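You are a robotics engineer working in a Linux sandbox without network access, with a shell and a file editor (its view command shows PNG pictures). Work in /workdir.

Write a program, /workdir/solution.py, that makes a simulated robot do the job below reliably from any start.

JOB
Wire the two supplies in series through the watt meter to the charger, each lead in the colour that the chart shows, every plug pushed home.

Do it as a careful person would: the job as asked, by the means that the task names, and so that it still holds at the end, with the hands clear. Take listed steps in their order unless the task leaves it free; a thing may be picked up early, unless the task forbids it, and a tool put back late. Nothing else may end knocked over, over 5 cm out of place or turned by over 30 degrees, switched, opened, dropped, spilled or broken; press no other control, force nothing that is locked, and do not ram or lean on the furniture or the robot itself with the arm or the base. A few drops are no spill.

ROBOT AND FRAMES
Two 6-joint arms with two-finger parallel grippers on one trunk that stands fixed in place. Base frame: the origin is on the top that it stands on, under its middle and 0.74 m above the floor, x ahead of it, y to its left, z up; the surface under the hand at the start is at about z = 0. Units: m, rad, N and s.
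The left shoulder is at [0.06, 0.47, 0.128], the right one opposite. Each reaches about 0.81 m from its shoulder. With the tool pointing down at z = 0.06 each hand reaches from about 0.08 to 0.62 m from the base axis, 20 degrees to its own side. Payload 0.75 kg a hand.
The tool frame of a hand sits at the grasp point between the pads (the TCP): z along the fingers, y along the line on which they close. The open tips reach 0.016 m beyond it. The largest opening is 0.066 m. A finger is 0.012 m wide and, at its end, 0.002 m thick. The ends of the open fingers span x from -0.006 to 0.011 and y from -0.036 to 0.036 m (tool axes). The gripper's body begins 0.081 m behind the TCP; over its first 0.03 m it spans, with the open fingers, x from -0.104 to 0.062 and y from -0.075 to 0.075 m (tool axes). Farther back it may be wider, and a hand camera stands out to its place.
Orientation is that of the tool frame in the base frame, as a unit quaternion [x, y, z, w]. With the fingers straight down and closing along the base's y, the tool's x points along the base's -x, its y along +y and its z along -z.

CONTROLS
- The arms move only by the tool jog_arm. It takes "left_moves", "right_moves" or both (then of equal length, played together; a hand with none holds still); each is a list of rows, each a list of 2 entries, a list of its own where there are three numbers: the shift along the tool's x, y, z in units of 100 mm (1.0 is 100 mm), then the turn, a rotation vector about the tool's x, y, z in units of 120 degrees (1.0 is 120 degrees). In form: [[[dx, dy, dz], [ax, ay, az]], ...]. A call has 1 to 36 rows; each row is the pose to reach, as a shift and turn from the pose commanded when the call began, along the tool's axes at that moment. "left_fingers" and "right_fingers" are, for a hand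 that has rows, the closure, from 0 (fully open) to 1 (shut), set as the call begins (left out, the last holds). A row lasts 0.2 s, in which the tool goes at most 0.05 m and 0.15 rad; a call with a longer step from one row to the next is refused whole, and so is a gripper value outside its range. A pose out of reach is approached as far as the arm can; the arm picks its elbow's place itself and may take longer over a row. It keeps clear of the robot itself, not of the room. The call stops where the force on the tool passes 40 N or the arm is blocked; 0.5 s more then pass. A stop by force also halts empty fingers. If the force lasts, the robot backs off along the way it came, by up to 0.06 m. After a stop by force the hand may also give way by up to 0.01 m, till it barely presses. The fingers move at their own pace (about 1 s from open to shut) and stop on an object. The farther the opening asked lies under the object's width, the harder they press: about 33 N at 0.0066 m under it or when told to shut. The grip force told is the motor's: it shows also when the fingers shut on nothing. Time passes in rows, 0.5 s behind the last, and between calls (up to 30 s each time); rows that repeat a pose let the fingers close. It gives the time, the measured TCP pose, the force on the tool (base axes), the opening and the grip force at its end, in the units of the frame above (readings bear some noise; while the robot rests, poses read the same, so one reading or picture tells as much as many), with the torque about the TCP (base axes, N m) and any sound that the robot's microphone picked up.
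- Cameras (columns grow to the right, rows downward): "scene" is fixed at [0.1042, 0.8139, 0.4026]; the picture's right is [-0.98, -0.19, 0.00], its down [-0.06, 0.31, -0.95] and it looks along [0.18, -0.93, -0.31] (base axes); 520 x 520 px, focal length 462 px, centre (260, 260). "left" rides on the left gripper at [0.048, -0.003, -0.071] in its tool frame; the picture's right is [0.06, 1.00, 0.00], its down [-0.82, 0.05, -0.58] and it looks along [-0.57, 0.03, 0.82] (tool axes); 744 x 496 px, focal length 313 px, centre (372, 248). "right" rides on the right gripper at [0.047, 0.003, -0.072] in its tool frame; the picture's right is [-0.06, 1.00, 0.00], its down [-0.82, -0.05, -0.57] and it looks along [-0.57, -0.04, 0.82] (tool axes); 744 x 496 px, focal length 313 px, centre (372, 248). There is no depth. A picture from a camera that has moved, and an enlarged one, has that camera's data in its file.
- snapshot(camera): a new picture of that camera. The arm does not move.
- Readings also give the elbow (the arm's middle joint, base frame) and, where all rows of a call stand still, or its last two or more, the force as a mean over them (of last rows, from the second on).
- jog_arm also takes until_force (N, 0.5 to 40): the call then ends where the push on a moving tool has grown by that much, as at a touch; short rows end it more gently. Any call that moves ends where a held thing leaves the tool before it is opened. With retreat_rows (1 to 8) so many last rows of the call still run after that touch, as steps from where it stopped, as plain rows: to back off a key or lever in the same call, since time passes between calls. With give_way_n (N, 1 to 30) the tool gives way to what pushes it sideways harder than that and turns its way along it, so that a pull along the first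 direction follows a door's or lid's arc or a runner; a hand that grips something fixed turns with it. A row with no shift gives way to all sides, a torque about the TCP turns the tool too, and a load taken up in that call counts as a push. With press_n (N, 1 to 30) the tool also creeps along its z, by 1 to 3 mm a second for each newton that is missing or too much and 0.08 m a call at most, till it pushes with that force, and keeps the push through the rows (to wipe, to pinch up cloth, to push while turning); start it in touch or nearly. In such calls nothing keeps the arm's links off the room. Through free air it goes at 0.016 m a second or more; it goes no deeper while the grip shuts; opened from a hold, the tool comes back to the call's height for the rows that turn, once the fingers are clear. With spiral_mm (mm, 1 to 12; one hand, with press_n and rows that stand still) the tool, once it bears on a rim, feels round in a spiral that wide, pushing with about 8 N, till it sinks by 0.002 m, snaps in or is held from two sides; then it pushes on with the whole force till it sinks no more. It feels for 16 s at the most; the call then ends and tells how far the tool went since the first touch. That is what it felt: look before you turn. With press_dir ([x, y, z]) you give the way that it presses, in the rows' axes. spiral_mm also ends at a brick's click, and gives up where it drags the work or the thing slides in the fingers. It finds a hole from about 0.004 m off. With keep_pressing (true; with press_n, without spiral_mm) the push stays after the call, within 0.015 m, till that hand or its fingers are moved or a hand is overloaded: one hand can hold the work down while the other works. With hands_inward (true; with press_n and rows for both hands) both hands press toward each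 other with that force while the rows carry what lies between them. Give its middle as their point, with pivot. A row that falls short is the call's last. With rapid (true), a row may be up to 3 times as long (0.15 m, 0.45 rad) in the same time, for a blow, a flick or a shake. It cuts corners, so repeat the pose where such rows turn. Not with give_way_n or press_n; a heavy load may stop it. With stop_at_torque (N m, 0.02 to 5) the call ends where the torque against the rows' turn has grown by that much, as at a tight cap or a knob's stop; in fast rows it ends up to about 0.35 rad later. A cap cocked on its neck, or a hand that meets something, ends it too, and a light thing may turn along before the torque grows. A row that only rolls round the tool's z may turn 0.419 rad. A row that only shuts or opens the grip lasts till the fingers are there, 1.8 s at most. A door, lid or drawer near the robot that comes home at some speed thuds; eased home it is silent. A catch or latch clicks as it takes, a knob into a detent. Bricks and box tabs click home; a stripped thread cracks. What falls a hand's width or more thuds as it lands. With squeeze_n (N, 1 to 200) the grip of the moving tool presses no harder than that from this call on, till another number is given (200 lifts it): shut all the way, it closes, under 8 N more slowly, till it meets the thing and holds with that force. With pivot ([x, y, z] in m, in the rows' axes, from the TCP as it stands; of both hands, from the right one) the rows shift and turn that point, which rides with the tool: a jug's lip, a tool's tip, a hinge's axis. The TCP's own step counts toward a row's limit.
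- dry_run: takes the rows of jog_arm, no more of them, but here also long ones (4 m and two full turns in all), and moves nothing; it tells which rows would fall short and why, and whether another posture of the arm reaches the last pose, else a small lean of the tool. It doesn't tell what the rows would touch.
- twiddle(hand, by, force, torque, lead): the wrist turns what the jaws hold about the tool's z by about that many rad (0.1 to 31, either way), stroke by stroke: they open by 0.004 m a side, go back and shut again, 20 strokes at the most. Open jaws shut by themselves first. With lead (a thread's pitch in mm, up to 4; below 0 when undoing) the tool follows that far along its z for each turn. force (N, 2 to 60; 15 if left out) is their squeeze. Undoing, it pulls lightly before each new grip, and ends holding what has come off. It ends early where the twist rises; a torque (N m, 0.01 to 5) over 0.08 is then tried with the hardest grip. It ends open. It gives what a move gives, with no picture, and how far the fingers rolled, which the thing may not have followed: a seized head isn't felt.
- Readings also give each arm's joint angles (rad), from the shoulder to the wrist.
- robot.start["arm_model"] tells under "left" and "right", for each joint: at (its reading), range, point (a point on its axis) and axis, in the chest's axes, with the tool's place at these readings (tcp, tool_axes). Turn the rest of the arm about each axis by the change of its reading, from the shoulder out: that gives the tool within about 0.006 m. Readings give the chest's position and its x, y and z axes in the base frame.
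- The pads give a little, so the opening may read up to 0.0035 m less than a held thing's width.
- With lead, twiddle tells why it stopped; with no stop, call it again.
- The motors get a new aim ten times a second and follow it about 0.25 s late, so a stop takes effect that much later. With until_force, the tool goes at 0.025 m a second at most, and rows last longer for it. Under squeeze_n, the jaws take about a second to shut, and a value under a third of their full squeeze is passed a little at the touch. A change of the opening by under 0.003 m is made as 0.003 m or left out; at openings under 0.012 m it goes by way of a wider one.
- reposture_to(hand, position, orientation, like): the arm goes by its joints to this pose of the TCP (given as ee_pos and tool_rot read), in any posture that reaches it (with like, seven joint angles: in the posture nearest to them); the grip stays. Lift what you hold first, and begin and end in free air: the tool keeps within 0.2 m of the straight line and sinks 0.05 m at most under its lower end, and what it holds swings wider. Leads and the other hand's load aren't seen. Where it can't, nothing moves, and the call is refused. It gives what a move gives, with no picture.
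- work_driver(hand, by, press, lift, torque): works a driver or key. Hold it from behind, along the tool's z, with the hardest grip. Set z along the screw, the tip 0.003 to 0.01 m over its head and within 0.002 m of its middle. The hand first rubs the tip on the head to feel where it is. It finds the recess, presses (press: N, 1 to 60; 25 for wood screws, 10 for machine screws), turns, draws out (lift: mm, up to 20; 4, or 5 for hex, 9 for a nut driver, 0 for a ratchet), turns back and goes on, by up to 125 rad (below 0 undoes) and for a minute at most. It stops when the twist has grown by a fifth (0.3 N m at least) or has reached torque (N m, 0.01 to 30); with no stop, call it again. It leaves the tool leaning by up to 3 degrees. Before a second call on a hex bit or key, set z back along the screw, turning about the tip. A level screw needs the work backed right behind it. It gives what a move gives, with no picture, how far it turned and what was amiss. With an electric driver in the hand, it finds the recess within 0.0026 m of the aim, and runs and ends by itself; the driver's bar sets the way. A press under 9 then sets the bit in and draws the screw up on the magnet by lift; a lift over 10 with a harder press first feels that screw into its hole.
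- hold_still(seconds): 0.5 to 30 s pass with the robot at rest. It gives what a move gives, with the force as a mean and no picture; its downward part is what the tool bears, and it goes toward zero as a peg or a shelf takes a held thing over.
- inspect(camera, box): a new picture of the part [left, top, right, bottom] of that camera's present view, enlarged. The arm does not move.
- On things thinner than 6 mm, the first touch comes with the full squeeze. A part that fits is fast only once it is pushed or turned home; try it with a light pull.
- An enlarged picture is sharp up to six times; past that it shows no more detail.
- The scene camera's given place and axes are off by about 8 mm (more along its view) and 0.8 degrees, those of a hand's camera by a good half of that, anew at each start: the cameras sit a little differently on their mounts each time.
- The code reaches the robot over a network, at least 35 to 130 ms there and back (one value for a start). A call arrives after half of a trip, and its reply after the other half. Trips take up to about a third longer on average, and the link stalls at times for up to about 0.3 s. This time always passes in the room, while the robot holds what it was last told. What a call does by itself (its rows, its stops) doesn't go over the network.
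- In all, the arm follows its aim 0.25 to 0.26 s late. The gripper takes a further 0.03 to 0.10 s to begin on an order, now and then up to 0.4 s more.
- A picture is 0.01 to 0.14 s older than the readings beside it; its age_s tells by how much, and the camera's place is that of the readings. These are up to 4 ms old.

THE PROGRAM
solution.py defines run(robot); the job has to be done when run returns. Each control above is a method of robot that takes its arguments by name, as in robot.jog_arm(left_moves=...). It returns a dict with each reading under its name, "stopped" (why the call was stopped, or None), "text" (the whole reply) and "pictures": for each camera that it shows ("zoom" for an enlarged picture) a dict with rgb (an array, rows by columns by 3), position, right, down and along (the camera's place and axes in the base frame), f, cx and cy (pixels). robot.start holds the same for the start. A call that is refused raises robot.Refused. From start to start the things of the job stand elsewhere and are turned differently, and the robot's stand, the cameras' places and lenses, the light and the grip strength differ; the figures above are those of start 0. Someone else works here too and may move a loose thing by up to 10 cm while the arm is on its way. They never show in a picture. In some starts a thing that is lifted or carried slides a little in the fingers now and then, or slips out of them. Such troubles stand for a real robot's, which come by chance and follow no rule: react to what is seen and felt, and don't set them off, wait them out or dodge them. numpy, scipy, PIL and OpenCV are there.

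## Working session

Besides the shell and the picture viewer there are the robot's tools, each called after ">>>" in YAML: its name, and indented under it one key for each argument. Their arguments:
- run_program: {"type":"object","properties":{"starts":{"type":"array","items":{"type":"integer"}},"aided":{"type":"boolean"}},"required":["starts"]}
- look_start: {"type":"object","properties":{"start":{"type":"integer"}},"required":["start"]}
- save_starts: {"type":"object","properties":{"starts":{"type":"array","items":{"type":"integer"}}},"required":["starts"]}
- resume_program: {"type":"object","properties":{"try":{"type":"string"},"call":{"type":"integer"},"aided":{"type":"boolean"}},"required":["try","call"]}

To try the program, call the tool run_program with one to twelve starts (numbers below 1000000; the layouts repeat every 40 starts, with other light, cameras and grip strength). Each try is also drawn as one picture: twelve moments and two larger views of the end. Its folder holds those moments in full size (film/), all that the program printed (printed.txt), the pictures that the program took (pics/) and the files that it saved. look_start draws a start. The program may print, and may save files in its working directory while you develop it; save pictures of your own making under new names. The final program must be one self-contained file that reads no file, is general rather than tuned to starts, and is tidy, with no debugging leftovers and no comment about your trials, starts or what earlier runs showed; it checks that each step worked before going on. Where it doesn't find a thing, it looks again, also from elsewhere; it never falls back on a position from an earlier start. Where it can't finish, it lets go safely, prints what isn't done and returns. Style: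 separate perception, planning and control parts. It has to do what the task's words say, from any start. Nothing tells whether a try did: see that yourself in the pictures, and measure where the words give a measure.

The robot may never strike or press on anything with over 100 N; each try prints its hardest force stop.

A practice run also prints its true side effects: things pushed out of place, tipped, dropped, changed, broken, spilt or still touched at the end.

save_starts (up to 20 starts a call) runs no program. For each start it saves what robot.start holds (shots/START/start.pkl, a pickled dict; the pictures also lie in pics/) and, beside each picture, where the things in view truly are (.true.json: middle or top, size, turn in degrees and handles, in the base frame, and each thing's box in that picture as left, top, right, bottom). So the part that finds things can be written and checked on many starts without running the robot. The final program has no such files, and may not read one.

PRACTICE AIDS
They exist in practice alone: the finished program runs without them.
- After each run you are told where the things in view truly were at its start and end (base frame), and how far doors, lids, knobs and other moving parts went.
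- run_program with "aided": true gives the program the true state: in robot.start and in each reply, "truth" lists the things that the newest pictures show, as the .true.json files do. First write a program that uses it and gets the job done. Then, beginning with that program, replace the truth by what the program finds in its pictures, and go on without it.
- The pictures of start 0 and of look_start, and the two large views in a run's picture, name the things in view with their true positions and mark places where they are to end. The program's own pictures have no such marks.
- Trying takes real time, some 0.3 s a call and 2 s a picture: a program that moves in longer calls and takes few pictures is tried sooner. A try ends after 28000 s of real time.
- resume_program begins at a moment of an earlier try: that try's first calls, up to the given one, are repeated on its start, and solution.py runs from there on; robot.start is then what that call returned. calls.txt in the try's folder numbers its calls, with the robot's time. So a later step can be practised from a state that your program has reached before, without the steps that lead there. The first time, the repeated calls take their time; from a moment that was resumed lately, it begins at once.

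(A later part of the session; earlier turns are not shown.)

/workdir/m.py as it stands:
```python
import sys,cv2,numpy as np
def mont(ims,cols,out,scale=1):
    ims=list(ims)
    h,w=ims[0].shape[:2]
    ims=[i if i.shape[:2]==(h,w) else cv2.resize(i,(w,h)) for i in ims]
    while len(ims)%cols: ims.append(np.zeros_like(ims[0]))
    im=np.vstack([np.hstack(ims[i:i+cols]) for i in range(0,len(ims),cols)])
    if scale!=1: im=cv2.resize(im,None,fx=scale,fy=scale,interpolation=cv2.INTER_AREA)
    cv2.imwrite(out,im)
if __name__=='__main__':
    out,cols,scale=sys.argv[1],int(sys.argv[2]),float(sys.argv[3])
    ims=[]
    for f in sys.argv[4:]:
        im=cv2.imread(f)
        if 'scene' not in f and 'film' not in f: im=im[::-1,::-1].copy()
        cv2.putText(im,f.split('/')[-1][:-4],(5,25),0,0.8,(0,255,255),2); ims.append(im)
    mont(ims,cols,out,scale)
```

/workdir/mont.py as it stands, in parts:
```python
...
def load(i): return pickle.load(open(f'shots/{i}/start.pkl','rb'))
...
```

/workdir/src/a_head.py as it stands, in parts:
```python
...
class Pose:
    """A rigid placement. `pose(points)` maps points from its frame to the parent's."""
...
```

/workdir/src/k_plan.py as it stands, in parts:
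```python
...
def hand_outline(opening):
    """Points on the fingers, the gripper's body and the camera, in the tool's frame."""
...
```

```bash
cd /workdir && cat src/c_panel.py src/d_plug.py src/e_fingers.py src/f_calibration.py
```

```text
# ======================================================================================
# Perception: the sockets on the front panel
# ======================================================================================

PANEL_STEP = 0.4 * MM


def panel_picture(view, camera, ys, zs):
    """The panel's plane seen square on, for a camera pose in the rig's frame."""
    y, z = np.meshgrid(ys, zs)
    pixels = view.project(camera.inverse(np.stack([np.zeros_like(y), y, z], -1)))
    return view.sample(pixels), view.shows(pixels)


def rim_scores(image, seen, pixel_size):
    """For each place in a panel picture, how much of a socket's rim lies round it (0 to 1)."""
    blur = max(0.3 * MM, 0.4 * pixel_size) / PANEL_STEP
    level = cv2.GaussianBlur(np.log(image[..., 1] + 12), (0, 0), blur)
    slopes = np.stack(np.gradient(level)[::-1])
    slopes *= seen / (np.linalg.norm(slopes, axis=0) + 0.03)
    y, x = np.mgrid[-30:31, -30:31] * PANEL_STEP
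    radius = np.hypot(x, y) + 1e-9
    best = np.zeros(level.shape)
    for scale in (0.93, 1.0, 1.07):
        ring = np.exp(-0.5 * ((radius - (RIM_RADIUS - 0.7 * MM) * scale) / (0.3 * MM)) ** 2)
        ring /= ring.sum()
        score = sum(cv2.filter2D(slope, -1, (ring * along / radius).astype(np.float32))
                    for slope, along in zip(slopes, (x, y)))
        best = np.maximum(best, score)
    return best


def find_discs(view, camera, ys, zs):
    """The places on the panel most like sockets, as rows of (y, z, score, redness, blueness)."""
    image, seen = panel_picture(view, camera, ys, zs)
    scores = rim_scores(image, seen, np.linalg.norm(camera.p[[0, 2]] - [0, SOCKET_HEIGHT]) / view.f)
    peaks = np.argwhere((scores == ndimage.maximum_filter(scores, 25)) & (scores > 0.35))
    shade = np.log(image + 12)
    turn = np.linspace(0, 2 * np.pi, 24, endpoint=False)
    discs = []
    for row, column in sorted(peaks, key=lambda peak: -scores[tuple(peak)])[:20]:
        disc, panel = (
            np.array([ndimage.map_coordinates(shade[..., k], [row + r * np.sin(turn), column + r * np.cos(turn)],
                                              order=0, mode="nearest") for k in range(3)])
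            for r in (6.8 * MM / PANEL_STEP, 12 * MM / PANEL_STEP))
        discs.append([ys[column], zs[row], scores[row, column], np.percentile(disc[0] - disc[1], 65),
                      np.percentile(panel[2] - panel[0], 65)])
    return np.array(discs).reshape(-1, 5)


def panel_hits(view, camera, pixels):
    """Where the rays through these pixels meet the panel's plane, as (y, z)."""
    rays = view.rays(pixels) @ camera.R.T
    return camera.p[1:] - rays[..., 1:] * camera.p[0] / np.maximum(rays[..., :1], 1e-3)


def hit_slopes(view, camera, pixels):
    """How those places change with the camera's twist."""
    return numeric_jacobian(lambda pose: panel_hits(view, pose, pixels).ravel(), camera)[1].reshape(-1, 2, 6)


def match_discs(discs, slopes, covariance):
    """Name the discs by their colours and by how little the camera's pose has to change for it.

    Returns the likeliest list of (socket, disc) index pairs.
    """
    misses = SOCKET_POINTS[:, None, 1:] - discs[:, :2]
    red = np.array([name.endswith("+") for name in SOCKETS])[:, None]
    blue = np.array([name.startswith("meter") for name in SOCKETS])[:, None]
    fits = np.where(red, discs[:, 3] > 0.35, discs[:, 3] < 0.55) & np.where(blue, discs[:, 4] > 0.3, discs[:, 4] < 0.6)
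    worth = np.where(fits, 25 * (discs[:, 2] - 0.3), -np.inf)

    def gains(twist, spread):
        noise = np.linalg.inv(slopes @ spread @ slopes.transpose(0, 2, 1) + np.eye(2) * (1.2 * MM) ** 2)
        left = misses - slopes @ twist
        return worth - 0.5 * np.einsum("sdi,dij,sdj->sd", left, noise, left), left, noise

    best = (0.0, [])
    for pair in np.argwhere(gains(np.zeros(6), covariance)[0] > 0):
        twist, spread, total, pairs = np.zeros(6), covariance, 0.0, []
        free = np.ones_like(fits)
        gain, left, noise = gains(twist, spread)
        while free[tuple(pair)] and gain[tuple(pair)] > 0:
            socket, disc = pair
            total += gain[socket, disc]
            pairs.append((socket, disc))
            free[socket], free[:, disc] = False, False
            share = spread @ slopes[disc].T @ noise[disc]
            twist, spread = twist + share @ left[socket, disc], spread - share @ slopes[disc] @ spread
            gain, left, noise = gains(twist, spread)
            pair = np.unravel_index(np.where(free, gain, -np.inf).argmax(), free.shape)
        best = max(best, (total, pairs))
    return best[1]


def rim_pixels(view, camera, name, span):
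    """Pixels on the middle of a socket's white rim, looked for within `span` of its place."""
    centre = socket_point(name)
    turn = np.linspace(0, 2 * np.pi, 48, endpoint=False)
    spokes = np.column_stack([np.zeros_like(turn), np.cos(turn), np.sin(turn)])
    pixel_size = np.linalg.norm(camera.p - centre) / view.f
    step, half = 0.1 * MM, int((1.0 * MM + 2 * pixel_size) / (0.1 * MM))
    radii = RIM_RADIUS + np.arange(-half - int(span / step), half + int(span / step) + 1) * step
    pixels = view.project(camera.inverse(centre + spokes[:, None] * radii[:, None]))
    profiles = np.lib.stride_tricks.sliding_window_view(view.sample(pixels)[..., 1], 2 * half + 1, axis=1)
    profiles = profiles - profiles.mean(2, keepdims=True)
    across = np.arange(-half, half + 1) * step
    shape = np.clip((across + RIM_WIDTH / 2) / step + 0.5, 0, 1)
    shape -= np.clip((across - RIM_WIDTH / 2) / step + 0.5, 0, 1) * (1 - SOCKETS[name][1])
    shape = ndimage.gaussian_filter1d(shape, max(0.8 * pixel_size, 0.12 * MM) / step, mode="nearest")
    likeness = profiles @ unit(shape - shape.mean()) / np.sqrt((profiles ** 2).sum(2) + 4.0 * len(shape))
    place, height = parabola_peaks(likeness)
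    good = (height > 0.75) & view.shows(pixels).all(1)
    radius = radii[half] + place[good] * step
    return view.project(camera.inverse(centre + spokes[good] * radius[:, None]))


@dataclass
class PanelFix:
    """A camera's pose in the rig's frame, measured on the sockets' rims."""
    camera: Pose
    information: np.ndarray
    support: dict


def fit_rims(view, camera, prior, prior_weight):
    """Refine a camera pose on all the rims that it shows."""
    fix = None
    for span in (2.0 * MM, 0.9 * MM, 0.6 * MM):
        rims = {name: rim_pixels(view, camera, name, span) for name in SOCKETS
                if view.shows(view.project(camera.inverse(socket_point(name))), -20)}
        rims = {name: pixels for name, pixels in rims.items() if len(pixels) >= 12}
        if not rims:
            return None
        owner = np.concatenate([[name] * len(pixels) for name, pixels in rims.items()])
        pixels = np.vstack(list(rims.values()))
        centres = np.array([socket_point(name) for name in owner])
        sigma = np.hypot(0.6 * np.linalg.norm(centres - camera.p, axis=1) / view.f, 0.08 * MM)

        def residuals(pose):
            return (np.linalg.norm(panel_hits(view, pose, pixels) - centres[:, 1:], axis=1) - RIM_RADIUS) / sigma

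        camera, information, weights = robust_pose_fit(residuals, camera, prior, prior_weight)
        fix = PanelFix(camera, information, {name: weights[owner == name].sum() / 48 for name in rims})
    return fix if max(fix.support.values()) > 0.3 else None


def locate_panel(view, prior, covariance):
    """Measure a camera's pose in the rig's frame, starting from a rough one. None if unseen."""
    ys = np.arange(-0.4, 0.5, PANEL_STEP)
    row = view.project(prior.inverse(np.column_stack([np.zeros_like(ys), ys, np.full_like(ys, SOCKET_HEIGHT)])))
    shown = view.shows(row, -0.1 * view.f)
    if shown.sum() < 50 or prior.p[0] > -0.03:
        return None
    slope = hit_slopes(view, prior, row[shown][[np.abs(ys[shown] - prior.p[1]).argmin()]])[0]
    wide, high = 3 * np.sqrt(np.diag(slope @ covariance @ slope.T)) + 0.015
    shown &= (ys < SOCKET_POINTS[0, 1] + wide) & (ys > SOCKET_POINTS[-1, 1] - wide)
    if shown.sum() < 50:
        return None
    discs = find_discs(view, prior, ys[shown], np.arange(-1, 1, PANEL_STEP / min(high, 0.06)) * min(high, 0.06) + SOCKET_HEIGHT)
    if not len(discs):
        return None
    pixels = view.project(prior.inverse(np.insert(discs[:, :2], 0, 0.0, axis=1)))
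    pairs = match_discs(discs, hit_slopes(view, prior, pixels), covariance)
    if not pairs:
        return None
    sockets, matched = np.transpose(pairs)
    weight = np.linalg.inv(covariance)
    camera, _, _ = robust_pose_fit(
        lambda pose: (panel_hits(view, pose, pixels[matched]) - SOCKET_POINTS[sockets, 1:]).ravel() / (0.7 * MM),
        prior, prior, weight, rounds=8)
    return fit_rims(view, camera, prior, weight)

# ======================================================================================
# Perception: one plug's exact pose, from its outline
# ======================================================================================

def plug_parts():
    """Points on the surfaces of a plug's three convex parts: body, pin and boot."""
    angles = np.linspace(0, np.pi / 2, 6)
    octant = np.array([[np.cos(a) * np.cos(b), np.cos(a) * np.sin(b), np.sin(a)] for a in angles for b in angles])
    core = np.array([BODY_LENGTH / 2, BODY_HALF, BODY_HALF]) - BODY_ROUND
    body = np.vstack([(core + octant * BODY_ROUND) * signs for signs in itertools.product((-1, 1), repeat=3)])
    turn = np.linspace(0, 2 * np.pi, 24, endpoint=False)

    def lathe(profile):
        return np.vstack([np.column_stack([np.full(24, x), r * np.cos(turn), r * np.sin(turn)]) for x, r in profile])

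    nose = [(PIN_LENGTH - PIN_ROUND * (1 - np.sin(a)), PIN_RADIUS - PIN_ROUND * (1 - np.cos(a))) for a in angles]
    return {"body": body - [BODY_LENGTH / 2, 0, 0], "pin": lathe([(0, PIN_RADIUS)] + nose),
            "boot": lathe([(-BODY_LENGTH, BOOT_RADII[0]), (-BODY_LENGTH - BOOT_LENGTH, BOOT_RADII[1])])}


PLUG_PARTS = plug_parts()
PIN_TIP = np.array([PIN_LENGTH, 0, 0])


def plug_outline(view, plug, spacing=0.7 * MM):
    """Points on a plug's outline as the camera sees it, their outward normals, and which are pin."""
    hulls = {}
    for part, points in PLUG_PARTS.items():
        pixels = view.project(plug(points)).astype(np.float32)
        order = cv2.convexHull(pixels, returnPoints=False)[:, 0]
        hulls[part] = (points[order], pixels[order])
    margin = 0.5 * MM * view.f / plug.p[2]
    points, normals, on_pin = [], [], []
    for part, (corners, pixels) in hulls.items():
        corners, pixels = np.vstack([corners, corners[:1]]), np.vstack([pixels, pixels[:1]])
        way = np.r_[0, np.cumsum(np.linalg.norm(np.diff(pixels, axis=0), axis=1))]
        stops = np.arange(0, way[-1], spacing * view.f / plug.p[2] * (0.6 if part == "pin" else 1))
        sides = np.diff(pixels, axis=0)[np.searchsorted(way, stops, "right") - 1]
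        spots = np.column_stack([np.interp(stops, way, corners[:, k]) for k in range(3)])
        others = [hull for other, (_, hull) in hulls.items() if other != part]
        free = np.array([all(cv2.pointPolygonTest(hull, (float(u), float(v)), True) < -margin for hull in others)
                         for u, v in view.project(plug(spots))], bool)
        free &= spots[:, 0] > -BODY_LENGTH - BOOT_LENGTH + 1 * MM
        points.append(spots[free])
        normals.append(unit(sides[free] @ [[0, -1], [1, 0]]))
        on_pin.append(np.full(free.sum(), part == "pin"))
    return np.vstack(points), np.vstack(normals), np.concatenate(on_pin)


def tint(rgb, colour):
    """How strongly colours lean to a lead's colour or to the pins' brass, as a log ratio."""
    red, green, blue = np.moveaxis(np.log(np.maximum(rgb, 0) + 10), -1, 0)
    if colour == "red":
        return red - green - 0.5 * np.abs(green - blue)
    if colour == "yellow":
        return np.minimum(red, green + 0.2) - blue
    if colour == "brass":
        return red - blue
    return 5.0 - np.maximum(np.maximum(red, green), blue) - np.abs(red - blue)


def outline_edges(view, plug, colour, span):
    """Look across the model's outline for the real one.

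    Returns the model's points and normals, the pixels found, which were found, and which are pin.
    """
    points, normals, on_pin = plug_outline(view, plug)
    pixels = view.project(plug(points))
    scale = view.f / plug.p[2]
    step, side = 0.5, int(max(4, 0.9 * MM * scale))
    reach = int(max(span * scale, 2) / step)
    offsets = np.arange(-reach - side, reach + side + 1) * step
    lines = view.sample(pixels[:, None] + normals[:, None] * offsets[:, None])
    slope = np.linalg.norm(ndimage.gaussian_filter1d(lines, 1.6, axis=1, order=1), axis=2)[:, side:-side]
    smooth = ndimage.uniform_filter1d(lines, 3, axis=1)
    tints = np.where(on_pin[:, None], tint(smooth, "brass"), tint(smooth, colour))
    inside, outside = tints[:, :-2 * side], tints[:, 2 * side:]
    gate = np.clip((inside - outside - 0.12) / 0.25, 0, 1) * np.clip((inside - np.where(on_pin, 0, 0.3)[:, None]) / 0.2, 0, 1)
    nearness = 1 - 0.3 * np.linspace(-1, 1, slope.shape[1]) ** 2
    crest = (slope == ndimage.maximum_filter1d(slope, 5, axis=1))
    choice = (crest * gate * np.sqrt(slope) * nearness)[:, 1:-1].argmax(1) + 1
    rows = np.arange(len(points))
    place, height = parabola_peaks(slope[rows[:, None], choice[:, None] + [-1, 0, 1]])
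    found = (height > 0.8) & (gate[rows, choice] > 0.3) & view.shows(pixels, 4)
    return points, normals, pixels + normals * ((choice + place - 1 - reach) * step)[:, None], found, on_pin


@dataclass
class PlugFix:
    """A plug's pose in the camera's frame, and the shares of its outline that were seen there."""
    pose: Pose
    body: float
    front: float
    pin: float

    @property
    def score(self):
        return self.body + 0.5 * self.front + 0.5 * self.pin


def fit_plug(view, colour, guess, prior, covariance, spans):
    """Fit a plug's model to a picture. Poses are in the camera's frame. None if it isn't there."""
    plug, weight = guess, np.linalg.inv(covariance)
    for span in spans:
        if plug.p[2] < 0.05 or not view.shows(view.project(plug.p), -30):
            return None
        points, normals, targets, found, on_pin = outline_edges(view, plug, colour, span * MM)
        if found.sum() < 15:
            return None
        sigma = np.hypot(0.5, max(0.08, 0.3 * (span - 0.5)) * MM * view.f / plug.p[2])

        def residuals(pose):
            return ((view.project(pose(points[found])) - targets[found]) * normals[found]).sum(1) / sigma

        plug, _, weights = robust_pose_fit(residuals, plug, prior, weight, rounds=4)
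    agreed = np.zeros(len(points))
    agreed[found] = weights > 0.3
    front = ~on_pin & (points[:, 0] > -BODY_ROUND)
    return PlugFix(plug, *(agreed[part].sum() / max(part.sum(), 1) for part in (~on_pin, front, on_pin)))


def plug_covariance(plug, shifts, turns):
    """Uncertainty of a plug's pose, given along and about its own axes."""
    axes = np.kron(np.eye(2), plug.R)
    return axes @ np.diag(np.r_[shifts, turns]) ** 2 @ axes.T



# ======================================================================================
# Perception: the hand's own fingers
# ======================================================================================

def fingertip_pixel(brightness, expected, outward):
    """The corner of a dark finger's outline that sticks out farthest along `outward`."""
    half = 75
    corner = np.round(expected).astype(int) - half
    window = cv2.GaussianBlur(brightness[corner[1]:corner[1] + 2 * half, corner[0]:corner[0] + 2 * half], (0, 0), 0.8)
    window = cv2.resize(window, None, fx=4, fy=4, interpolation=cv2.INTER_CUBIC)
    finger, behind = np.percentile(brightness, 12), np.percentile(window, 75)
    labels, count = ndimage.label(ndimage.binary_opening(window < 0.55 * finger + 0.45 * behind, iterations=5))
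    if behind < finger + 25 or not count:
        return None
    pixels = np.argwhere(labels == np.bincount(labels[labels > 0]).argmax())[:, ::-1]
    pixel = (pixels[(pixels @ outward).argmax()] + 0.5) / 4 - 0.5
    return corner + pixel + 0.7 * outward if np.abs(pixel - half).max() < half - 3 else None


def measure_mount(views, mount):
    """The camera's true pose in the tool's frame, from pictures with the fingers wide open.

    The fingers are what stays dark in all of them. None if their tips don't stand out.
    """
    view = views[0]
    brightness = np.max([other.rgb.max(2) for other in views], 0)
    corners = FINGERTIP + np.array([[0, -1, 0], [0, 1, 0]]) * FULL_OPENING / 2
    expected = view.project(mount.inverse(corners))
    inward = unit(expected.mean(0) - expected)
    ahead = unit(expected.mean(0) - view.project(mount.inverse(FINGERTIP - [0.01, 0, 0])))
    pixels = [fingertip_pixel(brightness, pixel, unit(way + 1.3 * ahead)) for pixel, way in zip(expected, inward)]
    if any(pixel is None for pixel in pixels):
        return None
    weight = np.diag(1 / np.r_[[6 * MM] * 3, [0.5 * DEG] * 3] ** 2)
    measured, _, agreed = robust_pose_fit(
        lambda pose: (view.project(pose.inverse(corners)) - pixels).ravel() / 0.7, mount, mount, weight, rounds=12)
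    return measured if agreed.min() > 0.3 and np.linalg.norm(measured.p - mount.p) < 0.03 else None


def past_fingers(view, points):
    """Which points, given in the camera's frame, are surely not hidden by the fingers."""
    eye, rays = view.mount.p, points @ view.mount.R.T
    depth = np.maximum(rays[..., 2], 1e-6)
    across = eye[0] + rays[..., 0] * (FINGERTIP[2] - eye[2]) / depth
    share = np.minimum((FINGERTIP[0] + 0.008 - eye[0]) / np.minimum(rays[..., 0], -1e-6), (FINGERTIP[2] - eye[2]) / depth)
    deepest = np.minimum((-0.012 - eye[0]) / np.minimum(rays[..., 0], -1e-6), (FINGERTIP[2] - eye[2]) / depth)
    sideways = np.maximum(*(np.abs(eye[1] + rays[..., 1] * part) for part in (share, deepest)))
    return (across > FINGERTIP[0] + 1.2 * MM) | (sideways < view.opening / 2 - 1 * MM)


# ======================================================================================
# Perception: where the hands and the rig truly are
# ======================================================================================

JOINT_OFFSETS = np.array([0.8, 0.6, 0.7, 1.8, 1.5, 2.4]) * DEG


class Calibration:
    """A Kalman filter, fed by pictures of the sockets.

    For each arm it holds six joint offsets and a small twist of the tool; then the rig's x, y, yaw.
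    """

    def __init__(self, chains):
        self.chains = chains
        self.slots = {side: slice(12 * k, 12 * k + 12) for k, side in enumerate(chains)}
        spread = np.r_[np.tile(np.r_[JOINT_OFFSETS, [1 * MM] * 3, [0.6 * DEG] * 3], len(chains)), 0, 0, 0]
        self.state, self.covariance = np.zeros(len(spread)), np.diag(spread ** 2)

    @property
    def rig(self):
        return Pose.flat(*self.state[-3:])

    def suppose_rig(self, place, spread):
        """Forget what is known of the rig's (x, y, yaw) and start from this guess."""
        self.state[-3:] = place
        self.covariance[-3:], self.covariance[:, -3:] = 0, 0
        self.loosen_rig(spread)

    def loosen_rig(self, spread):
        self.covariance[-3:, -3:] += np.diag(spread) ** 2

    def tool(self, side, angles, state=None):
        """The true pose of a tool whose motors read these angles."""
        own = (self.state if state is None else state)[self.slots[side]]
        return self.chains[side].forward(angles + own[:6]) @ Pose(own[6:9], rotation(own[9:]))

    def angles(self, side, tool, near):
        """What the motors have to read for the tool to be truly at this pose. None if out of reach."""
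        own = self.state[self.slots[side]]
        angles = self.chains[side].inverse(tool @ Pose(own[6:9], rotation(own[9:])).inverse, near + own[:6])
        return None if angles is None else angles - own[:6]

    def forecast(self, view):
        """A view's camera in the rig's frame, and how its twist depends on the state."""
        def camera(state):
            return Pose.flat(*state[-3:]).inverse @ self.tool(view.side, view.angles, state) @ view.mount

        expected = camera(self.state)
        steps = np.eye(len(self.state)) * 1e-6
        return expected, np.column_stack([camera(self.state + step).twist_from(expected) / 1e-6 for step in steps])

    def locate(self, view):
        """Measure a view's camera against the sockets, without learning from it."""
        expected, slopes = self.forecast(view)
        slack = np.diag([2 * MM] * 3 + [0.5 * DEG] * 3) ** 2
        return locate_panel(view, expected, slopes @ self.covariance @ slopes.T + slack)

    def learn(self, view, fix):
        """Take in a measured camera pose. Its turn about the row of sockets is the least sure."""
        orbit = np.r_[np.cross([0, 1, 0], fix.camera.p - [0, 0, SOCKET_HEIGHT]), 0, 1, 0]
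        orbit *= 2.5 * DEG * np.linalg.norm(orbit[:3])
        noise = np.diag([0.8 * MM] * 3 + [0.2 * DEG] * 3) ** 2 + np.outer(orbit, orbit)
        weight = fix.information @ np.linalg.inv(np.eye(6) + noise @ fix.information)
        before = self.state.copy()
        for _ in range(3):
            expected, slopes = self.forecast(view)
            spread = self.covariance @ slopes.T
            gain = spread @ weight @ np.linalg.inv(np.eye(6) + slopes @ spread @ weight)
            self.state = before + gain @ (fix.camera.twist_from(expected) + slopes @ (self.state - before))
        self.covariance -= gain @ spread.T
        self.covariance = (self.covariance + self.covariance.T) / 2
```

View /workdir/start0/pics/000_scene.png

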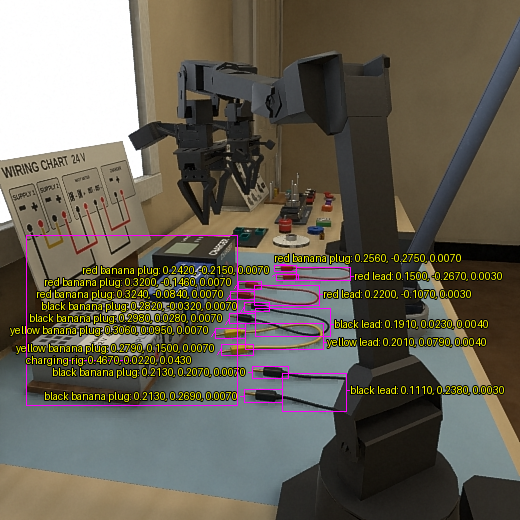

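```bash
cd /workdir && cat exp4.py && cat rec.py && cat > tmp/x.py <<'E'
import pickle,re,numpy as np
np.set_printoptions(suppress=True,precision=3,linewidth=200)
D=pickle.load(open('runs/028_start0/dry.pkl','rb'))
print(len(D))
for yaw,y,poses,text,post in D:
    print(yaw,y,str(text)[:230], ''.join('.' if p is not None else 'x' for p in post))
E
python3 - < tmp/x.py | head -120
```

```text
import sys; sys.path.insert(0,'/workdir')
from dev import *
import re
def txt(r): return [l for l in r['text'].split('\n') if not l.startswith(('left_','right_','chest'))]
def run(robot):
    job=Job(robot); link=job.robot; h=job.hands[0]; arm=h.arm; out=[]
    def rows(poses): return [[((arm.command.inverse@p).p/.1).tolist(),(rotation_vector((arm.command.inverse@p).R)/(120*DEG)).tolist()] for p in poses]
    def lagp(tag): print(tag,[(a.arm.command.twist_from(a.arm.pose)*np.repeat([1000,1/DEG],3)).round(1) for a in job.hands])
    job.lookout.park(job.hands[1]); h.go(Pose([0.22,0.2,0.15],hand_axes(0,15*DEG))); lagp('normal')
    first=True
    for yaw in (-135,-90,-45,0,45,90,135):
        for y in (0.0,0.07,0.14,0.22,0.26,0.30,0.34,0.38,0.44):
            xs=np.arange(0.27,0.03,-0.015); P=[Grip().tool(Pose.flat(x,y,yaw*DEG,BODY_HALF)) for x in xs]
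            r=robot.dry_run(left_moves=rows([Pose([0.26,y,0.08],hand_axes(yaw*DEG/2,15*DEG))]+P))
            if first: print(r['text'][:900],list(r)); first=False
            out.append((yaw,y,[(p.p,p.R) for p in P],r['text'],[h.posture(p) for p in P]))
    pickle.dump(out,open('dry.pkl','wb'))
    # fall short on purpose, then resync
    h.go(Pose([0.2,0.3,0.1],hand_axes(0,15*DEG))); lagp('near')
    ok=arm.jog([arm.command.shifted([-0.02*k,0.008*k,0]) for k in range(1,9)]); print(txt(link.reading)); lagp('short')
    goal=arm.pose; j=list(arm.told('joint angles'))
    try:
        r=link.call('reposture_to',hand='left',position=goal.p.tolist(),orientation=Rotation.from_matrix(goal.R).as_quat().tolist(),like=j); print(txt(r))
        link.commands['left']=goal
    except Setback as e: print(e)
    lagp('repost')
    h.go(Pose([0.22,0.2,0.15],hand_axes(0,15*DEG))); lagp('normal again'); print(txt(link.reading))
import pickle,time
class Rec:
    """dev only: records the calls"""
    def __init__(s,robot): s._r=robot; s.start=robot.start; s.Refused=robot.Refused; s.log=[('start',{},robot.start)]; s.keep=True
    def __getattr__(s,n):
        def f(**k):
            r=getattr(s._r,n)(**k); s.log.append((n,k,r)); return r
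        return f
    def save(s): pickle.dump(s.log,open('log.pkl','wb'))
63
-135 0.0 left hand would fall short: row 16, 17, 18 (row 16: the arm would meet the robot's body; short by 0.007 m and 0.0 rad; no clear posture reaches the last pose from here) .................
-135 0.07 every row is in reach .................
-135 0.14 every row is in reach .................
-135 0.22 every row is in reach .................
-135 0.26 every row is in reach .................
-135 0.3 left hand would fall short: row 12, 13, 14, 15, 16, 17, 18 (row 12: the arm would meet the robot's body; short by 0.007 m and 0.0 rad; no clear posture reaches the last pose from here; it does with the tool turned by [0.524, -0.01 .................
-135 0.34 left hand would fall short: row 9, 10, 11, 12, 13, 14, 15, 16, 17, 18 (row 9: the arm would meet the robot's body; short by 0.011 m and 0.0 rad; no clear posture reaches the last pose from here) .................
-135 0.38 left hand would fall short: row 7, 8, 9, 10, 11, 12, 13, 14, 15, 16, 17, 18 (row 7: the arm would meet the robot's body; short by 0.007 m and 0.0 rad; no clear posture reaches the last pose from here) .................
-135 0.44 left hand would fall short: row 7, 8, 9, 10, 11, 12, 13, 14, 15, 16, 17, 18 (row 7: the arm would meet the robot's body; short by 0.011 m and 0.0 rad; no clear posture reaches the last pose from here) ................x
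-90 0.0 left hand would fall short: row 14, 15, 16, 17, 18 (row 14: the arm would meet the robot's body; short by 0.011 m and 0.0 rad; no clear posture reaches the last pose from here) .................
-90 0.07 every row is in reach .................
-90 0.14 every row is in reach .................
-90 0.22 every row is in reach .................
-90 0.26 every row is in reach .................
-90 0.3 left hand would fall short: row 10, 11, 12, 13, 14, 15, 16, 17, 18 (row 10: the arm would meet the robot's body; short by 0.004 m and 0.0 rad; no clear posture reaches the last pose from here; it does with the tool turned by [0.26 .................
-90 0.34 left hand would fall short: row 7, 8, 9, 10, 11, 12, 13, 14, 15, 16, 17, 18 (row 7: the arm would meet the robot's body; short by 0.014 m and 0.0 rad; no clear posture reaches the last pose from here) .................
-90 0.38 left hand would fall short: row 6, 7, 8, 9, 10, 11, 12, 13, 14, 15, 16, 17, 18 (row 6: the arm would meet the robot's body; short by 0.018 m and 0.0 rad; no clear posture reaches the last pose from here) .................
-90 0.44 left hand would fall short: row 5, 6, 7, 8, 9, 10, 11, 12, 13, 14, 15, 16, 17, 18 (row 5: the arm would meet the robot's body; short by 0.017 m and 0.0 rad; no clear posture reaches the last pose from here) ..............xxx
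-45 0.0 left hand would fall short: row 13, 14, 15, 16, 17, 18 (row 13: the arm would meet the robot's body; short by 0.011 m and 0.0 rad; no clear posture reaches the last pose from here) .................
-45 0.07 left hand would fall short: row 15, 16, 17, 18 (row 15: the arm would meet the robot's body; short by 0.004 m and 0.0 rad; no clear posture reaches the last pose from here) .................
-45 0.14 every row is in reach .................
-45 0.22 every row is in reach .................
-45 0.26 every row is in reach .................
-45 0.3 left hand would fall short: row 11, 12, 13, 14, 15, 16, 17, 18 (row 11: the arm would meet the robot's body; short by 0.012 m and 0.0 rad; no clear posture reaches the last pose from here; it does with the tool turned by [0.506, 0 .................
-45 0.34 left hand would fall short: row 6, 7, 8, 9, 10, 11, 12, 13, 14, 15, 16, 17, 18 (row 6: the arm would meet the robot's body; short by 0.015 m and 0.0 rad; no clear posture reaches the last pose from here) .................
-45 0.38 left hand would fall short: row 5, 6, 7, 8, 9, 10, 11, 12, 13, 14, 15, 16, 17, 18 (row 5: the arm would meet the robot's body; short by 0.018 m and 0.0 rad; no clear posture reaches the last pose from here) .................
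-45 0.44 left hand would fall short: row 4, 5, 6, 7, 8, 9, 10, 11, 12, 13, 14, 15, 16, 17, 18 (row 4: the arm would meet the robot's body; short by 0.008 m and 0.0 rad; no clear posture reaches the last pose from here) ...........xxxxxx
0 0.0 left hand would fall short: row 12, 13, 14, 15, 16, 17, 18 (row 12: the arm would meet the robot's body; short by 0.011 m and 0.0 rad; no clear posture reaches the last pose from here) .................
0 0.07 left hand would fall short: row 15, 16, 17, 18 (row 15: the arm would meet the robot's body; short by 0.015 m and 0.0 rad; no clear posture reaches the last pose from here) .................
0 0.14 every row is in reach .................
0 0.22 every row is in reach .................
0 0.26 every row is in reach .................
0 0.3 left hand would fall short: row 12, 13, 14, 15, 16, 17, 18 (row 12: the arm would meet the robot's body; short by 0.013 m and 0.0 rad; another posture of the arm reaches the last pose) .................
0 0.34 left hand would fall short: row 7, 8, 9, 10, 11, 12, 13, 14, 15, 16, 17, 18 (row 7: the arm would meet the robot's body; short by 0.01 m and 0.0 rad; no clear posture reaches the last pose from here) .................
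0 0.38 left hand would fall short: row 6, 7, 8, 9, 10, 11, 12, 13, 14, 15, 16, 17, 18 (row 6: the arm would meet the robot's body; short by 0.017 m and 0.0 rad; no clear posture reaches the last pose from here) .................
0 0.44 left hand would fall short: row 3, 4, 5, 6, 7, 8, 9, 10, 11, 12, 13, 14, 15, 16, 17, 18 (row 3: the arm would meet the robot's body; short by 0.01 m and 0.0 rad; no clear posture reaches the last pose from here) .................
45 0.0 left hand would fall short: row 13, 14, 15, 16, 17, 18 (row 13: the arm would meet the robot's body; short by 0.012 m and 0.0 rad; no clear posture reaches the last pose from here) .................
45 0.07 left hand would fall short: row 14, 15, 16, 17, 18 (row 14: the arm would meet the robot's body; short by 0.014 m and 0.0 rad; no clear posture reaches the last pose from here) .................
45 0.14 every row is in reach .................
45 0.22 every row is in reach .................
45 0.26 every row is in reach .................
45 0.3 every row is in reach .................
45 0.34 left hand would fall short: row 10, 11, 12, 13, 14, 15, 16, 17, 18 (row 10: the arm would meet the robot's body; short by 0.015 m and 0.0 rad; another posture of the arm reaches the last pose) .................
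45 0.38 left hand would fall short: row 6, 7, 8, 9, 10, 11, 12, 13, 14, 15, 16, 17, 18 (row 6: the arm would meet the robot's body; short by 0.005 m and 0.0 rad; no clear posture reaches the last pose from here) .................
45 0.44 left hand would fall short: row 4, 5, 6, 7, 8, 9, 10, 11, 12, 13, 14, 15, 16, 17, 18 (row 4: the arm would meet the robot's body; short by 0.009 m and 0.0 rad; no clear posture reaches the last pose from here) ...............xx
90 0.0 left hand would fall short: row 14, 15, 16, 17, 18 (row 14: joint 6 at its end (1 is at the shoulder); short by 0.01 m and 0.017 rad; no clear posture reaches the last pose from here) .........xxxxxxxx
90 0.07 left hand would fall short: row 14, 15, 16, 17, 18 (row 14: joint 6 at its end (1 is at the shoulder); short by 0.009 m and 0.017 rad; no clear posture reaches the last pose from here) ..........xxxxxxx
90 0.14 left hand would fall short: row 15, 16, 17, 18 (row 15: joint 6 at its end (1 is at the shoulder); short by 0.017 m and 0.017 rad; another posture of the arm reaches the last pose) ..........xxxxxxx
90 0.22 left hand would fall short: row 15, 16, 17, 18 (row 15: joint 6 at its end (1 is at the shoulder); short by 0.015 m and 0.0 rad; another posture of the arm reaches the last pose) ...........xxxxxx
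90 0.26 left hand would fall short: row 15, 16, 17, 18 (row 15: joint 6 at its end (1 is at the shoulder); short by 0.009 m and 0.017 rad; another posture of the arm reaches the last pose) ...........xxxxxx
90 0.3 left hand would fall short: row 15, 16, 17, 18 (row 15: joint 6 at its end (1 is at the shoulder); short by 0.009 m and 0.0 rad; another posture of the arm reaches the last pose) ............xxxxx
90 0.34 left hand would fall short: row 16, 17, 18 (row 16: joint 6 at its end (1 is at the shoulder); short by 0.017 m and 0.017 rad; another posture of the arm reaches the last pose) ............xxxxx
90 0.38 left hand would fall short: row 10, 11, 12, 13, 14, 15, 16, 17, 18 (row 10: the arm would meet the robot's body; short by 0.01 m and 0.0 rad; no clear posture reaches the last pose from here; it does with the tool turned by [0.262 .............xxx.
90 0.44 left hand would fall short: row 6, 7, 8, 9, 10, 11, 12, 13, 14, 15, 16, 17, 18 (row 6: the arm would meet the robot's body; short by 0.017 m and 0.0 rad; no clear posture reaches the last pose from here) .............xxx.
135 0.0 left hand would fall short: row 2, 3, 4, 5, 6, 7, 8, 9, 10, 11, 12, 13, 14, 15, 16, 17, 18 (row 2: joint 6 at its end (1 is at the shoulder); short by 0.024 m and 0.454 rad; no clear posture reaches the last pose from here) .................
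135 0.07 left hand would fall short: row 2, 3, 4, 5, 6, 7, 8, 9, 10, 11, 12, 13, 14, 15, 16, 17, 18 (row 2: joint 6 at its end (1 is at the shoulder); short by 0.021 m and 0.401 rad; no clear posture reaches the last pose from here) .................
135 0.14 left hand would fall short: row 2, 3, 4, 5, 6, 7, 8, 9, 10, 11, 12, 13, 14, 15, 16, 17, 18 (row 2: joint 6 at its end (1 is at the shoulder); short by 0.016 m and 0.297 rad; another posture of the arm reaches the last pose) .................
135 0.22 left hand would fall short: row 2, 3, 4, 5, 6, 7, 8, 9, 10, 11, 12, 13, 14, 15, 16, 17, 18 (row 2: joint 6 at its end (1 is at the shoulder); short by 0.008 m and 0.175 rad; another posture of the arm reaches the last pose) xxx..............
135 0.26 left hand would fall short: row 2, 3, 4, 5, 6, 7, 8, 9, 10, 11, 12, 13, 14, 15, 16, 17, 18 (row 2: joint 6 at its end (1 is at the shoulder); short by 0.005 m and 0.087 rad; another posture of the arm reaches the last pose) xxxxx............
135 0.3 left hand would fall short: row 3, 4, 5, 6, 7, 8, 9, 10, 11, 12, 13, 14, 15, 16, 17, 18 (row 3: joint 6 at its end (1 is at the shoulder); short by 0.009 m and 0.017 rad; another posture of the arm reaches the last pose) xxxxxxx..........
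135 0.34 left hand would fall short: row 6, 7, 8, 9, 10, 11, 12, 13, 14, 15, 16, 17, 18 (row 6: joint 6 at its end (1 is at the shoulder); short by 0.008 m and 0.017 rad; no clear posture reaches the last pose from here; it does with the t .xxxxxxxx........
135 0.38 left hand would fall short: row 9, 10, 11, 12, 13, 14, 15, 16, 17, 18 (row 9: joint 6 at its end (1 is at the shoulder); short by 0.009 m and 0.0 rad; no clear posture reaches the last pose from here) .....xxxxxx......
135 0.44 left hand would fall short: row 8, 9, 10, 11, 12, 13, 14, 15, 16, 17, 18 (row 8: the arm would meet the robot's body; short by 0.004 m and 0.0 rad; no clear posture reaches the last pose from here) ..........xxxx...
```

```bash
cd /workdir && cat > tmp/x.py <<'E'
from dev import *
import re
np.set_printoptions(precision=3)
D=pickle.load(open('runs/028_start0/dry.pkl','rb'))
O=hand_outline(0.066)
for yaw,y,poses,text,post in D:
    m=re.search(r'\(row (\d+): the arm would meet',text)
    if not m: continue
    k=int(m.group(1))-2
    c=np.array([0.06,0.47]) if y>0.2 else np.array([0,0])
    out=[]
    for kk in (k-1,k):
        P=Pose(*poses[kk]); pts=P(O)
        out.append((np.linalg.norm(P.p[:2]-c), np.linalg.norm(pts[:,:2]-c,axis=1).min(), np.linalg.norm(P([0,0,-0.09])[:2]-c), np.linalg.norm(P([0,0,-0.2])[:2]-c)))
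    print(yaw,y,np.array(out[0]),np.array(out[1]), None if post[k] is None else post[k])
E
python3 - < tmp/x.py; python3 - <<'E'
import pickle,glob,json,numpy as np
xs=[]
for f in sorted(glob.glob('/workdir/shots/*/pics/*scene*.true.json')):
    T=json.load(open(f)); T=T if isinstance(T,list) else T.get('things',T)
    for t in T:
        if 'plug' in t['name']: xs.append(t['centre'][:2] if 'centre' in t else t['middle'][:2])
xs=np.array(xs); print(len(xs),xs.min(0),xs.max(0))
d=np.minimum(np.hypot(xs[:,0]-.06,xs[:,1]-.47),np.hypot(xs[:,0]-.06,xs[:,1]+.47)); print(np.sort(d)[:20].round(3)); print(np.sort(np.hypot(*xs.T))[:10].round(3))
E
```

```text
-135 0.0 [0.088 0.018 0.107 0.133] [0.073 0.021 0.093 0.119] [ 1.456  0.413  1.749  0.276  0.835 -1.073]
-135 0.3 [0.18  0.099 0.175 0.173] [0.174 0.09  0.167 0.163] [ 0.84  -0.333  2.723  0.378  0.773 -1.792]
-135 0.34 [0.177 0.102 0.18  0.187] [0.166 0.091 0.168 0.174] [ 0.486 -0.292  2.689  0.334  0.851 -2.106]
-135 0.38 [0.18  0.097 0.189 0.203] [0.166 0.085 0.175 0.188] [ 0.221 -0.24   2.643  0.282  0.9   -2.33 ]
-135 0.44 [0.163 0.057 0.179 0.2  ] [0.148 0.043 0.164 0.185] [-0.102 -0.253  2.655  0.201  0.954 -2.593]
-90 0.0 [0.106 0.033 0.113 0.126] [0.092 0.018 0.099 0.113] [ 1.496  0.355  1.847  0.031  0.68  -0.097]
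-90 0.3 [0.185 0.078 0.167 0.146] [0.177 0.074 0.158 0.135] [ 0.843 -0.449  2.806  0.304  0.609 -0.964]
-90 0.34 [0.188 0.082 0.175 0.162] [0.176 0.068 0.162 0.148] [ 0.424 -0.392  2.768  0.377  0.692 -1.43 ]
-90 0.38 [0.18  0.09  0.172 0.166] [0.167 0.075 0.158 0.151] [ 0.139 -0.378  2.758  0.379  0.762 -1.708]
-90 0.44 [0.18  0.106 0.18  0.184] [0.165 0.091 0.165 0.17 ] [-0.232 -0.308  2.703  0.344  0.838 -2.047]
-45 0.0 [0.109 0.016 0.096 0.086] [0.094 0.016 0.082 0.074] [ 1.579  0.405  1.762 -0.258  0.806  0.957]
-45 0.07 [0.113 0.038 0.116 0.126] [0.103 0.03  0.109 0.122] [ 1.666  0.226  2.054 -0.308  0.717  1.098]
-45 0.3 [0.176 0.088 0.154 0.128] [0.17  0.076 0.149 0.124] [ 1.357 -0.502  2.838 -0.25   0.599  0.763]
-45 0.34 [0.193 0.11  0.17  0.142] [0.181 0.1   0.158 0.13 ] [ 0.675 -0.474  2.822  0.055  0.535 -0.155]
-45 0.38 [0.185 0.094 0.163 0.138] [0.172 0.084 0.15  0.123] [ 0.34  -0.505  2.84   0.204  0.58  -0.605]
-45 0.44 [0.184 0.074 0.166 0.147] [0.169 0.059 0.151 0.133] [-0.143 -0.461  2.814  0.344  0.659 -1.188]
0 0.0 [0.118 0.037 0.095 0.066] [0.103 0.022 0.08  0.051] [ 1.59   0.543  1.523 -0.294  1.099  1.726]
0 0.07 [0.101 0.009 0.086 0.073] [0.091 0.018 0.078 0.07 ] [ 1.705  0.358  1.842 -0.309  1.     1.879]
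0 0.3 [0.18  0.097 0.173 0.17 ] [0.175 0.095 0.171 0.17 ] [ 1.623 -0.306  2.701 -0.369  0.795  1.889]
0 0.34 [0.186 0.076 0.17  0.153] [0.175 0.066 0.161 0.146] [ 1.1   -0.403  2.775 -0.373  0.683  1.379]
0 0.38 [0.173 0.069 0.154 0.132] [0.16  0.054 0.142 0.121] [ 0.836 -0.517  2.847 -0.318  0.66   1.073]
0 0.44 [0.195 0.111 0.172 0.144] [0.18  0.096 0.157 0.13 ] [ 0.232 -0.475  2.822 -0.115  0.543  0.323]
45 0.0 [0.109 0.016 0.096 0.086] [0.094 0.016 0.082 0.074] [ 1.578  0.699  1.239 -0.185  1.395  2.413]
45 0.07 [0.109 0.025 0.087 0.06 ] [0.097 0.018 0.074 0.046] [ 1.612  0.482  1.63  -0.187  1.229  2.477]
45 0.34 [0.17  0.091 0.176 0.187] [0.162 0.081 0.17  0.183] [ 1.344 -0.258  2.659 -0.283  0.901  2.323]
45 0.38 [0.184 0.105 0.181 0.181] [0.172 0.096 0.17  0.172] [ 0.94  -0.3    2.696 -0.357  0.819  1.979]
45 0.44 [0.188 0.086 0.176 0.166] [0.173 0.074 0.162 0.153] [ 0.539 -0.373  2.754 -0.384  0.733  1.607]
90 0.38 [0.15  0.041 0.167 0.19 ] [0.14  0.031 0.158 0.183] [ 1.055 -0.261  2.662 -0.154  0.974  2.727]
90 0.44 [0.172 0.09  0.179 0.192] [0.157 0.075 0.166 0.18 ] [ 0.582 -0.271  2.671 -0.277  0.906  2.342]
135 0.44 [0.153 0.054 0.174 0.2  ] [0.139 0.045 0.16  0.186] [ 0.436 -0.248  2.651 -0.106  0.988  2.861]
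394 [ 0.172 -0.354] [0.429 0.426]
[0.19  0.196 0.205 0.208 0.215 0.223 0.225 0.231 0.236 0.236 0.243 0.246
 0.247 0.247 0.248 0.248 0.249 0.25  0.251 0.251]
[0.21  0.215 0.218 0.219 0.219 0.221 0.224 0.224 0.226 0.229]
```

```bash
cd /workdir && cat exp2.py; echo ------; cat exp3.py; ls runs | tail -30; cat st.py lg.py sh.py
```

```text
import sys; sys.path.insert(0,'/workdir'); sys.path.insert(0,'/workdir/tmp')
from dev import *
from q import commands
from rec import Rec
CASES=[('021_start150',440),('021_start125',382),('021_start141',343),('021_start146',486),('021_start152',492)]
def run(robot):
    for name,n in CASES:
        L=pickle.load(open('/workdir/runs/'+name+'/log.pkl','rb'))
        if abs(L[n][2]['time_s']-robot.start['time_s'])<3 and np.abs(np.subtract(L[n][2]['left_ee_pos'],robot.start['left_ee_pos'])).max()<0.01: break
    else: print('no case',robot.start['time_s']); return
    print(name,n,L[n][2]['time_s'],robot.start['time_s'])
    side='left' if 'left_moves' in L[n][1] else 'right'
    C,M=commands(L); st=L[0][2]; chest=Pose(st["chest position"], np.array(st["chest axes"]).T)
    link=Link(robot); link.commands=dict(C[n]); arm=Arm(link,side,Chain(st['arm_model'][side],chest))
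    del L
    p0=arm.pose; q0=arm.angles; qc=arm.angles_at(arm.command)
    tip=p0([0.005,0,0.0115])+[0.03,0,0]; J=arm.chain.jacobian(q0,tip)
    def report(tag,ok):
        d=arm.pose.twist_from(p0); d[:3]=arm.pose(p0.inverse(tip))-tip
        print(tag,ok,link.snaps,(d*np.repeat([1000,1/DEG],3)).round(1),np.round(arm.told('wrist_force')),np.round(arm.told('ft_torque'),2),(arm.angles_at(arm.command)-arm.angles).round(3)[0],(link.reading['stopped'] or '')[30:70])
    def dither(tag,wrenches):
        ok=arm.follow([qc+np.array(w)@J/JOINT_STIFFNESS for w in wrenches]+[qc]*2); report(tag,ok); return link.snaps or not ok
    report('start',True)
    t=np.linspace(0,2*np.pi,9)[1:]; base=np.array([-2.5,0,0,0,0,0])
    def one(i,a,cyc=2): return [base+np.eye(6)[i]*a*np.sin(x) for x in np.tile(t,cyc)]
    for tag,w in (('still',[np.zeros(6)]*10),('Mz.2',one(5,.2)),('My.3',one(4,.3)),('Fz4',one(2,4)),('Fy3',one(1,3)),('Mx.5',one(3,.5)),('Mz.5',one(5,.5)),('My.8',one(4,.8)),('Fz8',one(2,8))):
        if dither(tag,w): break
    else:
        rad=unit((tip-arm.chain.points[0])*[1,1,0])
        for f in (3,6,9,12):
            if dither('radial%d'%f,[np.r_[rad*f,0,0,0]]*4): break
    arm.relax(); arm.grip(0.026)
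------
import sys; sys.path.insert(0,'/workdir'); sys.path.insert(0,'/workdir/tmp')
from dev import *
from q import commands
from rec import Rec
CASES=[('021_start146',479),('021_start152',371),('021_start152',486),('021_start150',440),('021_start125',382),('021_start141',343),('021_start146',486),('021_start152',492)]
def run(robot):
    for name,n in CASES:
        L=pickle.load(open('/workdir/runs/'+name+'/log.pkl','rb'))
        if abs(L[n][2]['time_s']-robot.start['time_s'])<3 and np.abs(np.subtract(L[n][2]['left_ee_pos'],robot.start['left_ee_pos'])).max()<0.01: break
    else: print('no case',robot.start['time_s']); return
    print(name,n,L[n][2]['time_s'],robot.start['time_s'])
    side='left' if 'left_moves' in L[n][1] else 'right'
    C,M=commands(L); st=L[0][2]; chest=Pose(st["chest position"], np.array(st["chest axes"]).T)
    link=Link(robot); link.commands=dict(C[n]); arm=Arm(link,side,Chain(st['arm_model'][side],chest))
    del L
    p0=arm.pose; q0=arm.angles; qc=arm.angles_at(arm.command)
    tip=p0([0.005,0,0.0115])+[0.03,0,0]; J=arm.chain.jacobian(q0,tip)
    def report(tag,ok):
        d=arm.pose.twist_from(p0); d[:3]=arm.pose(p0.inverse(tip))-tip
        print(tag,ok,link.snaps,(d*np.repeat([1000,1/DEG],3)).round(1),np.round(arm.told('wrist_force')),np.round(arm.told('ft_torque'),2),(arm.angles_at(arm.command)-arm.angles).round(3)[0],(link.reading['stopped'] or '')[30:70])
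    def dither(tag,wrenches):
        ok=arm.follow([qc+np.array(w)@J/JOINT_STIFFNESS for w in wrenches]+[qc]*2); report(tag,ok); return link.snaps or not ok
    report('start',True)
    t=np.linspace(0,2*np.pi,7)[1:]
    def one(i,a,base,cyc=1): return [np.r_[base,0,0,0,0,0]+np.eye(6)[i]*a*np.sin(x) for x in np.tile(t,cyc)]
    for b in (0,4):
      for tag,w in (('Fz6',one(2,6,b)),('Fy4',one(1,4,b)),('Mz.2',one(5,.2,b)),('My.4',one(4,.4,b)),('Fy8',one(1,8,b)),('Mz.5',one(5,.5,b)),('My.9',one(4,.9,b)),('Fz11',one(2,11,b))):
        if dither(tag+' +%d'%b,w): return
018_start67
019_start45
019_start49
019_start53
019_start67
020_start42
020_start45
020_start49
020_start50
020_start53
020_start67
021_start121
021_start125
021_start130
021_start134
021_start136
021_start138
021_start141
021_start143
021_start144
021_start146
021_start150
021_start152
022_start150
023_start150
024_start150
025_start146
026_start152
027_start152
028_start0
"""python3 st.py RUNGLOB : per run, force at snap, wiggles, gap checks"""
import glob,sys,re
for run in sorted(glob.glob('runs/'+sys.argv[1])):
    N=[l.split(None,2) for l in open(run+'/notes.txt')]; out=[]; gaps=[]; last=None; w=0; hold=''
    for n,k,*r in N:
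        r=r[0].strip() if r else ''
        if k=='STEP' or k=='AGAIN': w=0; hold=''
        if k=='push':
            if r.startswith('w'): w+=1
            else: last=r
        if k=='hold': hold='H'
        if k=='CHECK': out.append(r.replace('supply ','S').replace('meter ','').replace('charger','ch').replace(' ','')+':'+last.split()[0]+hold+'w'*w)
        if k=='gap': gaps.append(r.split()[-3][0]+re.sub(r'[() ]','',r[r.index('('):]) if '(' in r else r.split()[-2][0]+'None')
    print(run[5:],' '.join(out)); print('    ',' '.join(gaps))
"""python3 lg.py run n1 n2 ... : text of calls"""
import pickle,glob,sys,re
run=glob.glob('runs/'+sys.argv[1])[0]; L=pickle.load(open(run+'/log.pkl','rb'))
for n in map(int,sys.argv[2:]):
    nm,k,r=L[n][:3]
    t=[l for l in r['text'].split('\n') if not re.match(r'(left|right)_|chest|time_s|truth',l)]
    print(n,nm,{a:b for a,b in k.items() if 'moves' not in a},'t=%.1f'%r.get('time_s',0),'| heard',r.get('heard'),'| stopped',r.get('stopped'),'|',' / '.join(t)[:330])
"""python3 sh.py run cols scale n1 n2 ... : montage of the pictures taken at these calls (upright)"""
from dev import *
run=glob.glob('runs/'+sys.argv[1])[0]; L=pickle.load(open(run+'/log.pkl','rb')); ims=[]
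for n in map(int,sys.argv[4:]):
    p=list(L[n][2]['pictures'].values())[0]; im=np.ascontiguousarray(p['rgb'][::-1,::-1,2::-1]); cv2.putText(im,str(n),(5,30),0,1,(0,255,255),2); ims.append(im)
mont(ims,int(sys.argv[2]),'tmp/a.png',float(sys.argv[3]))
```

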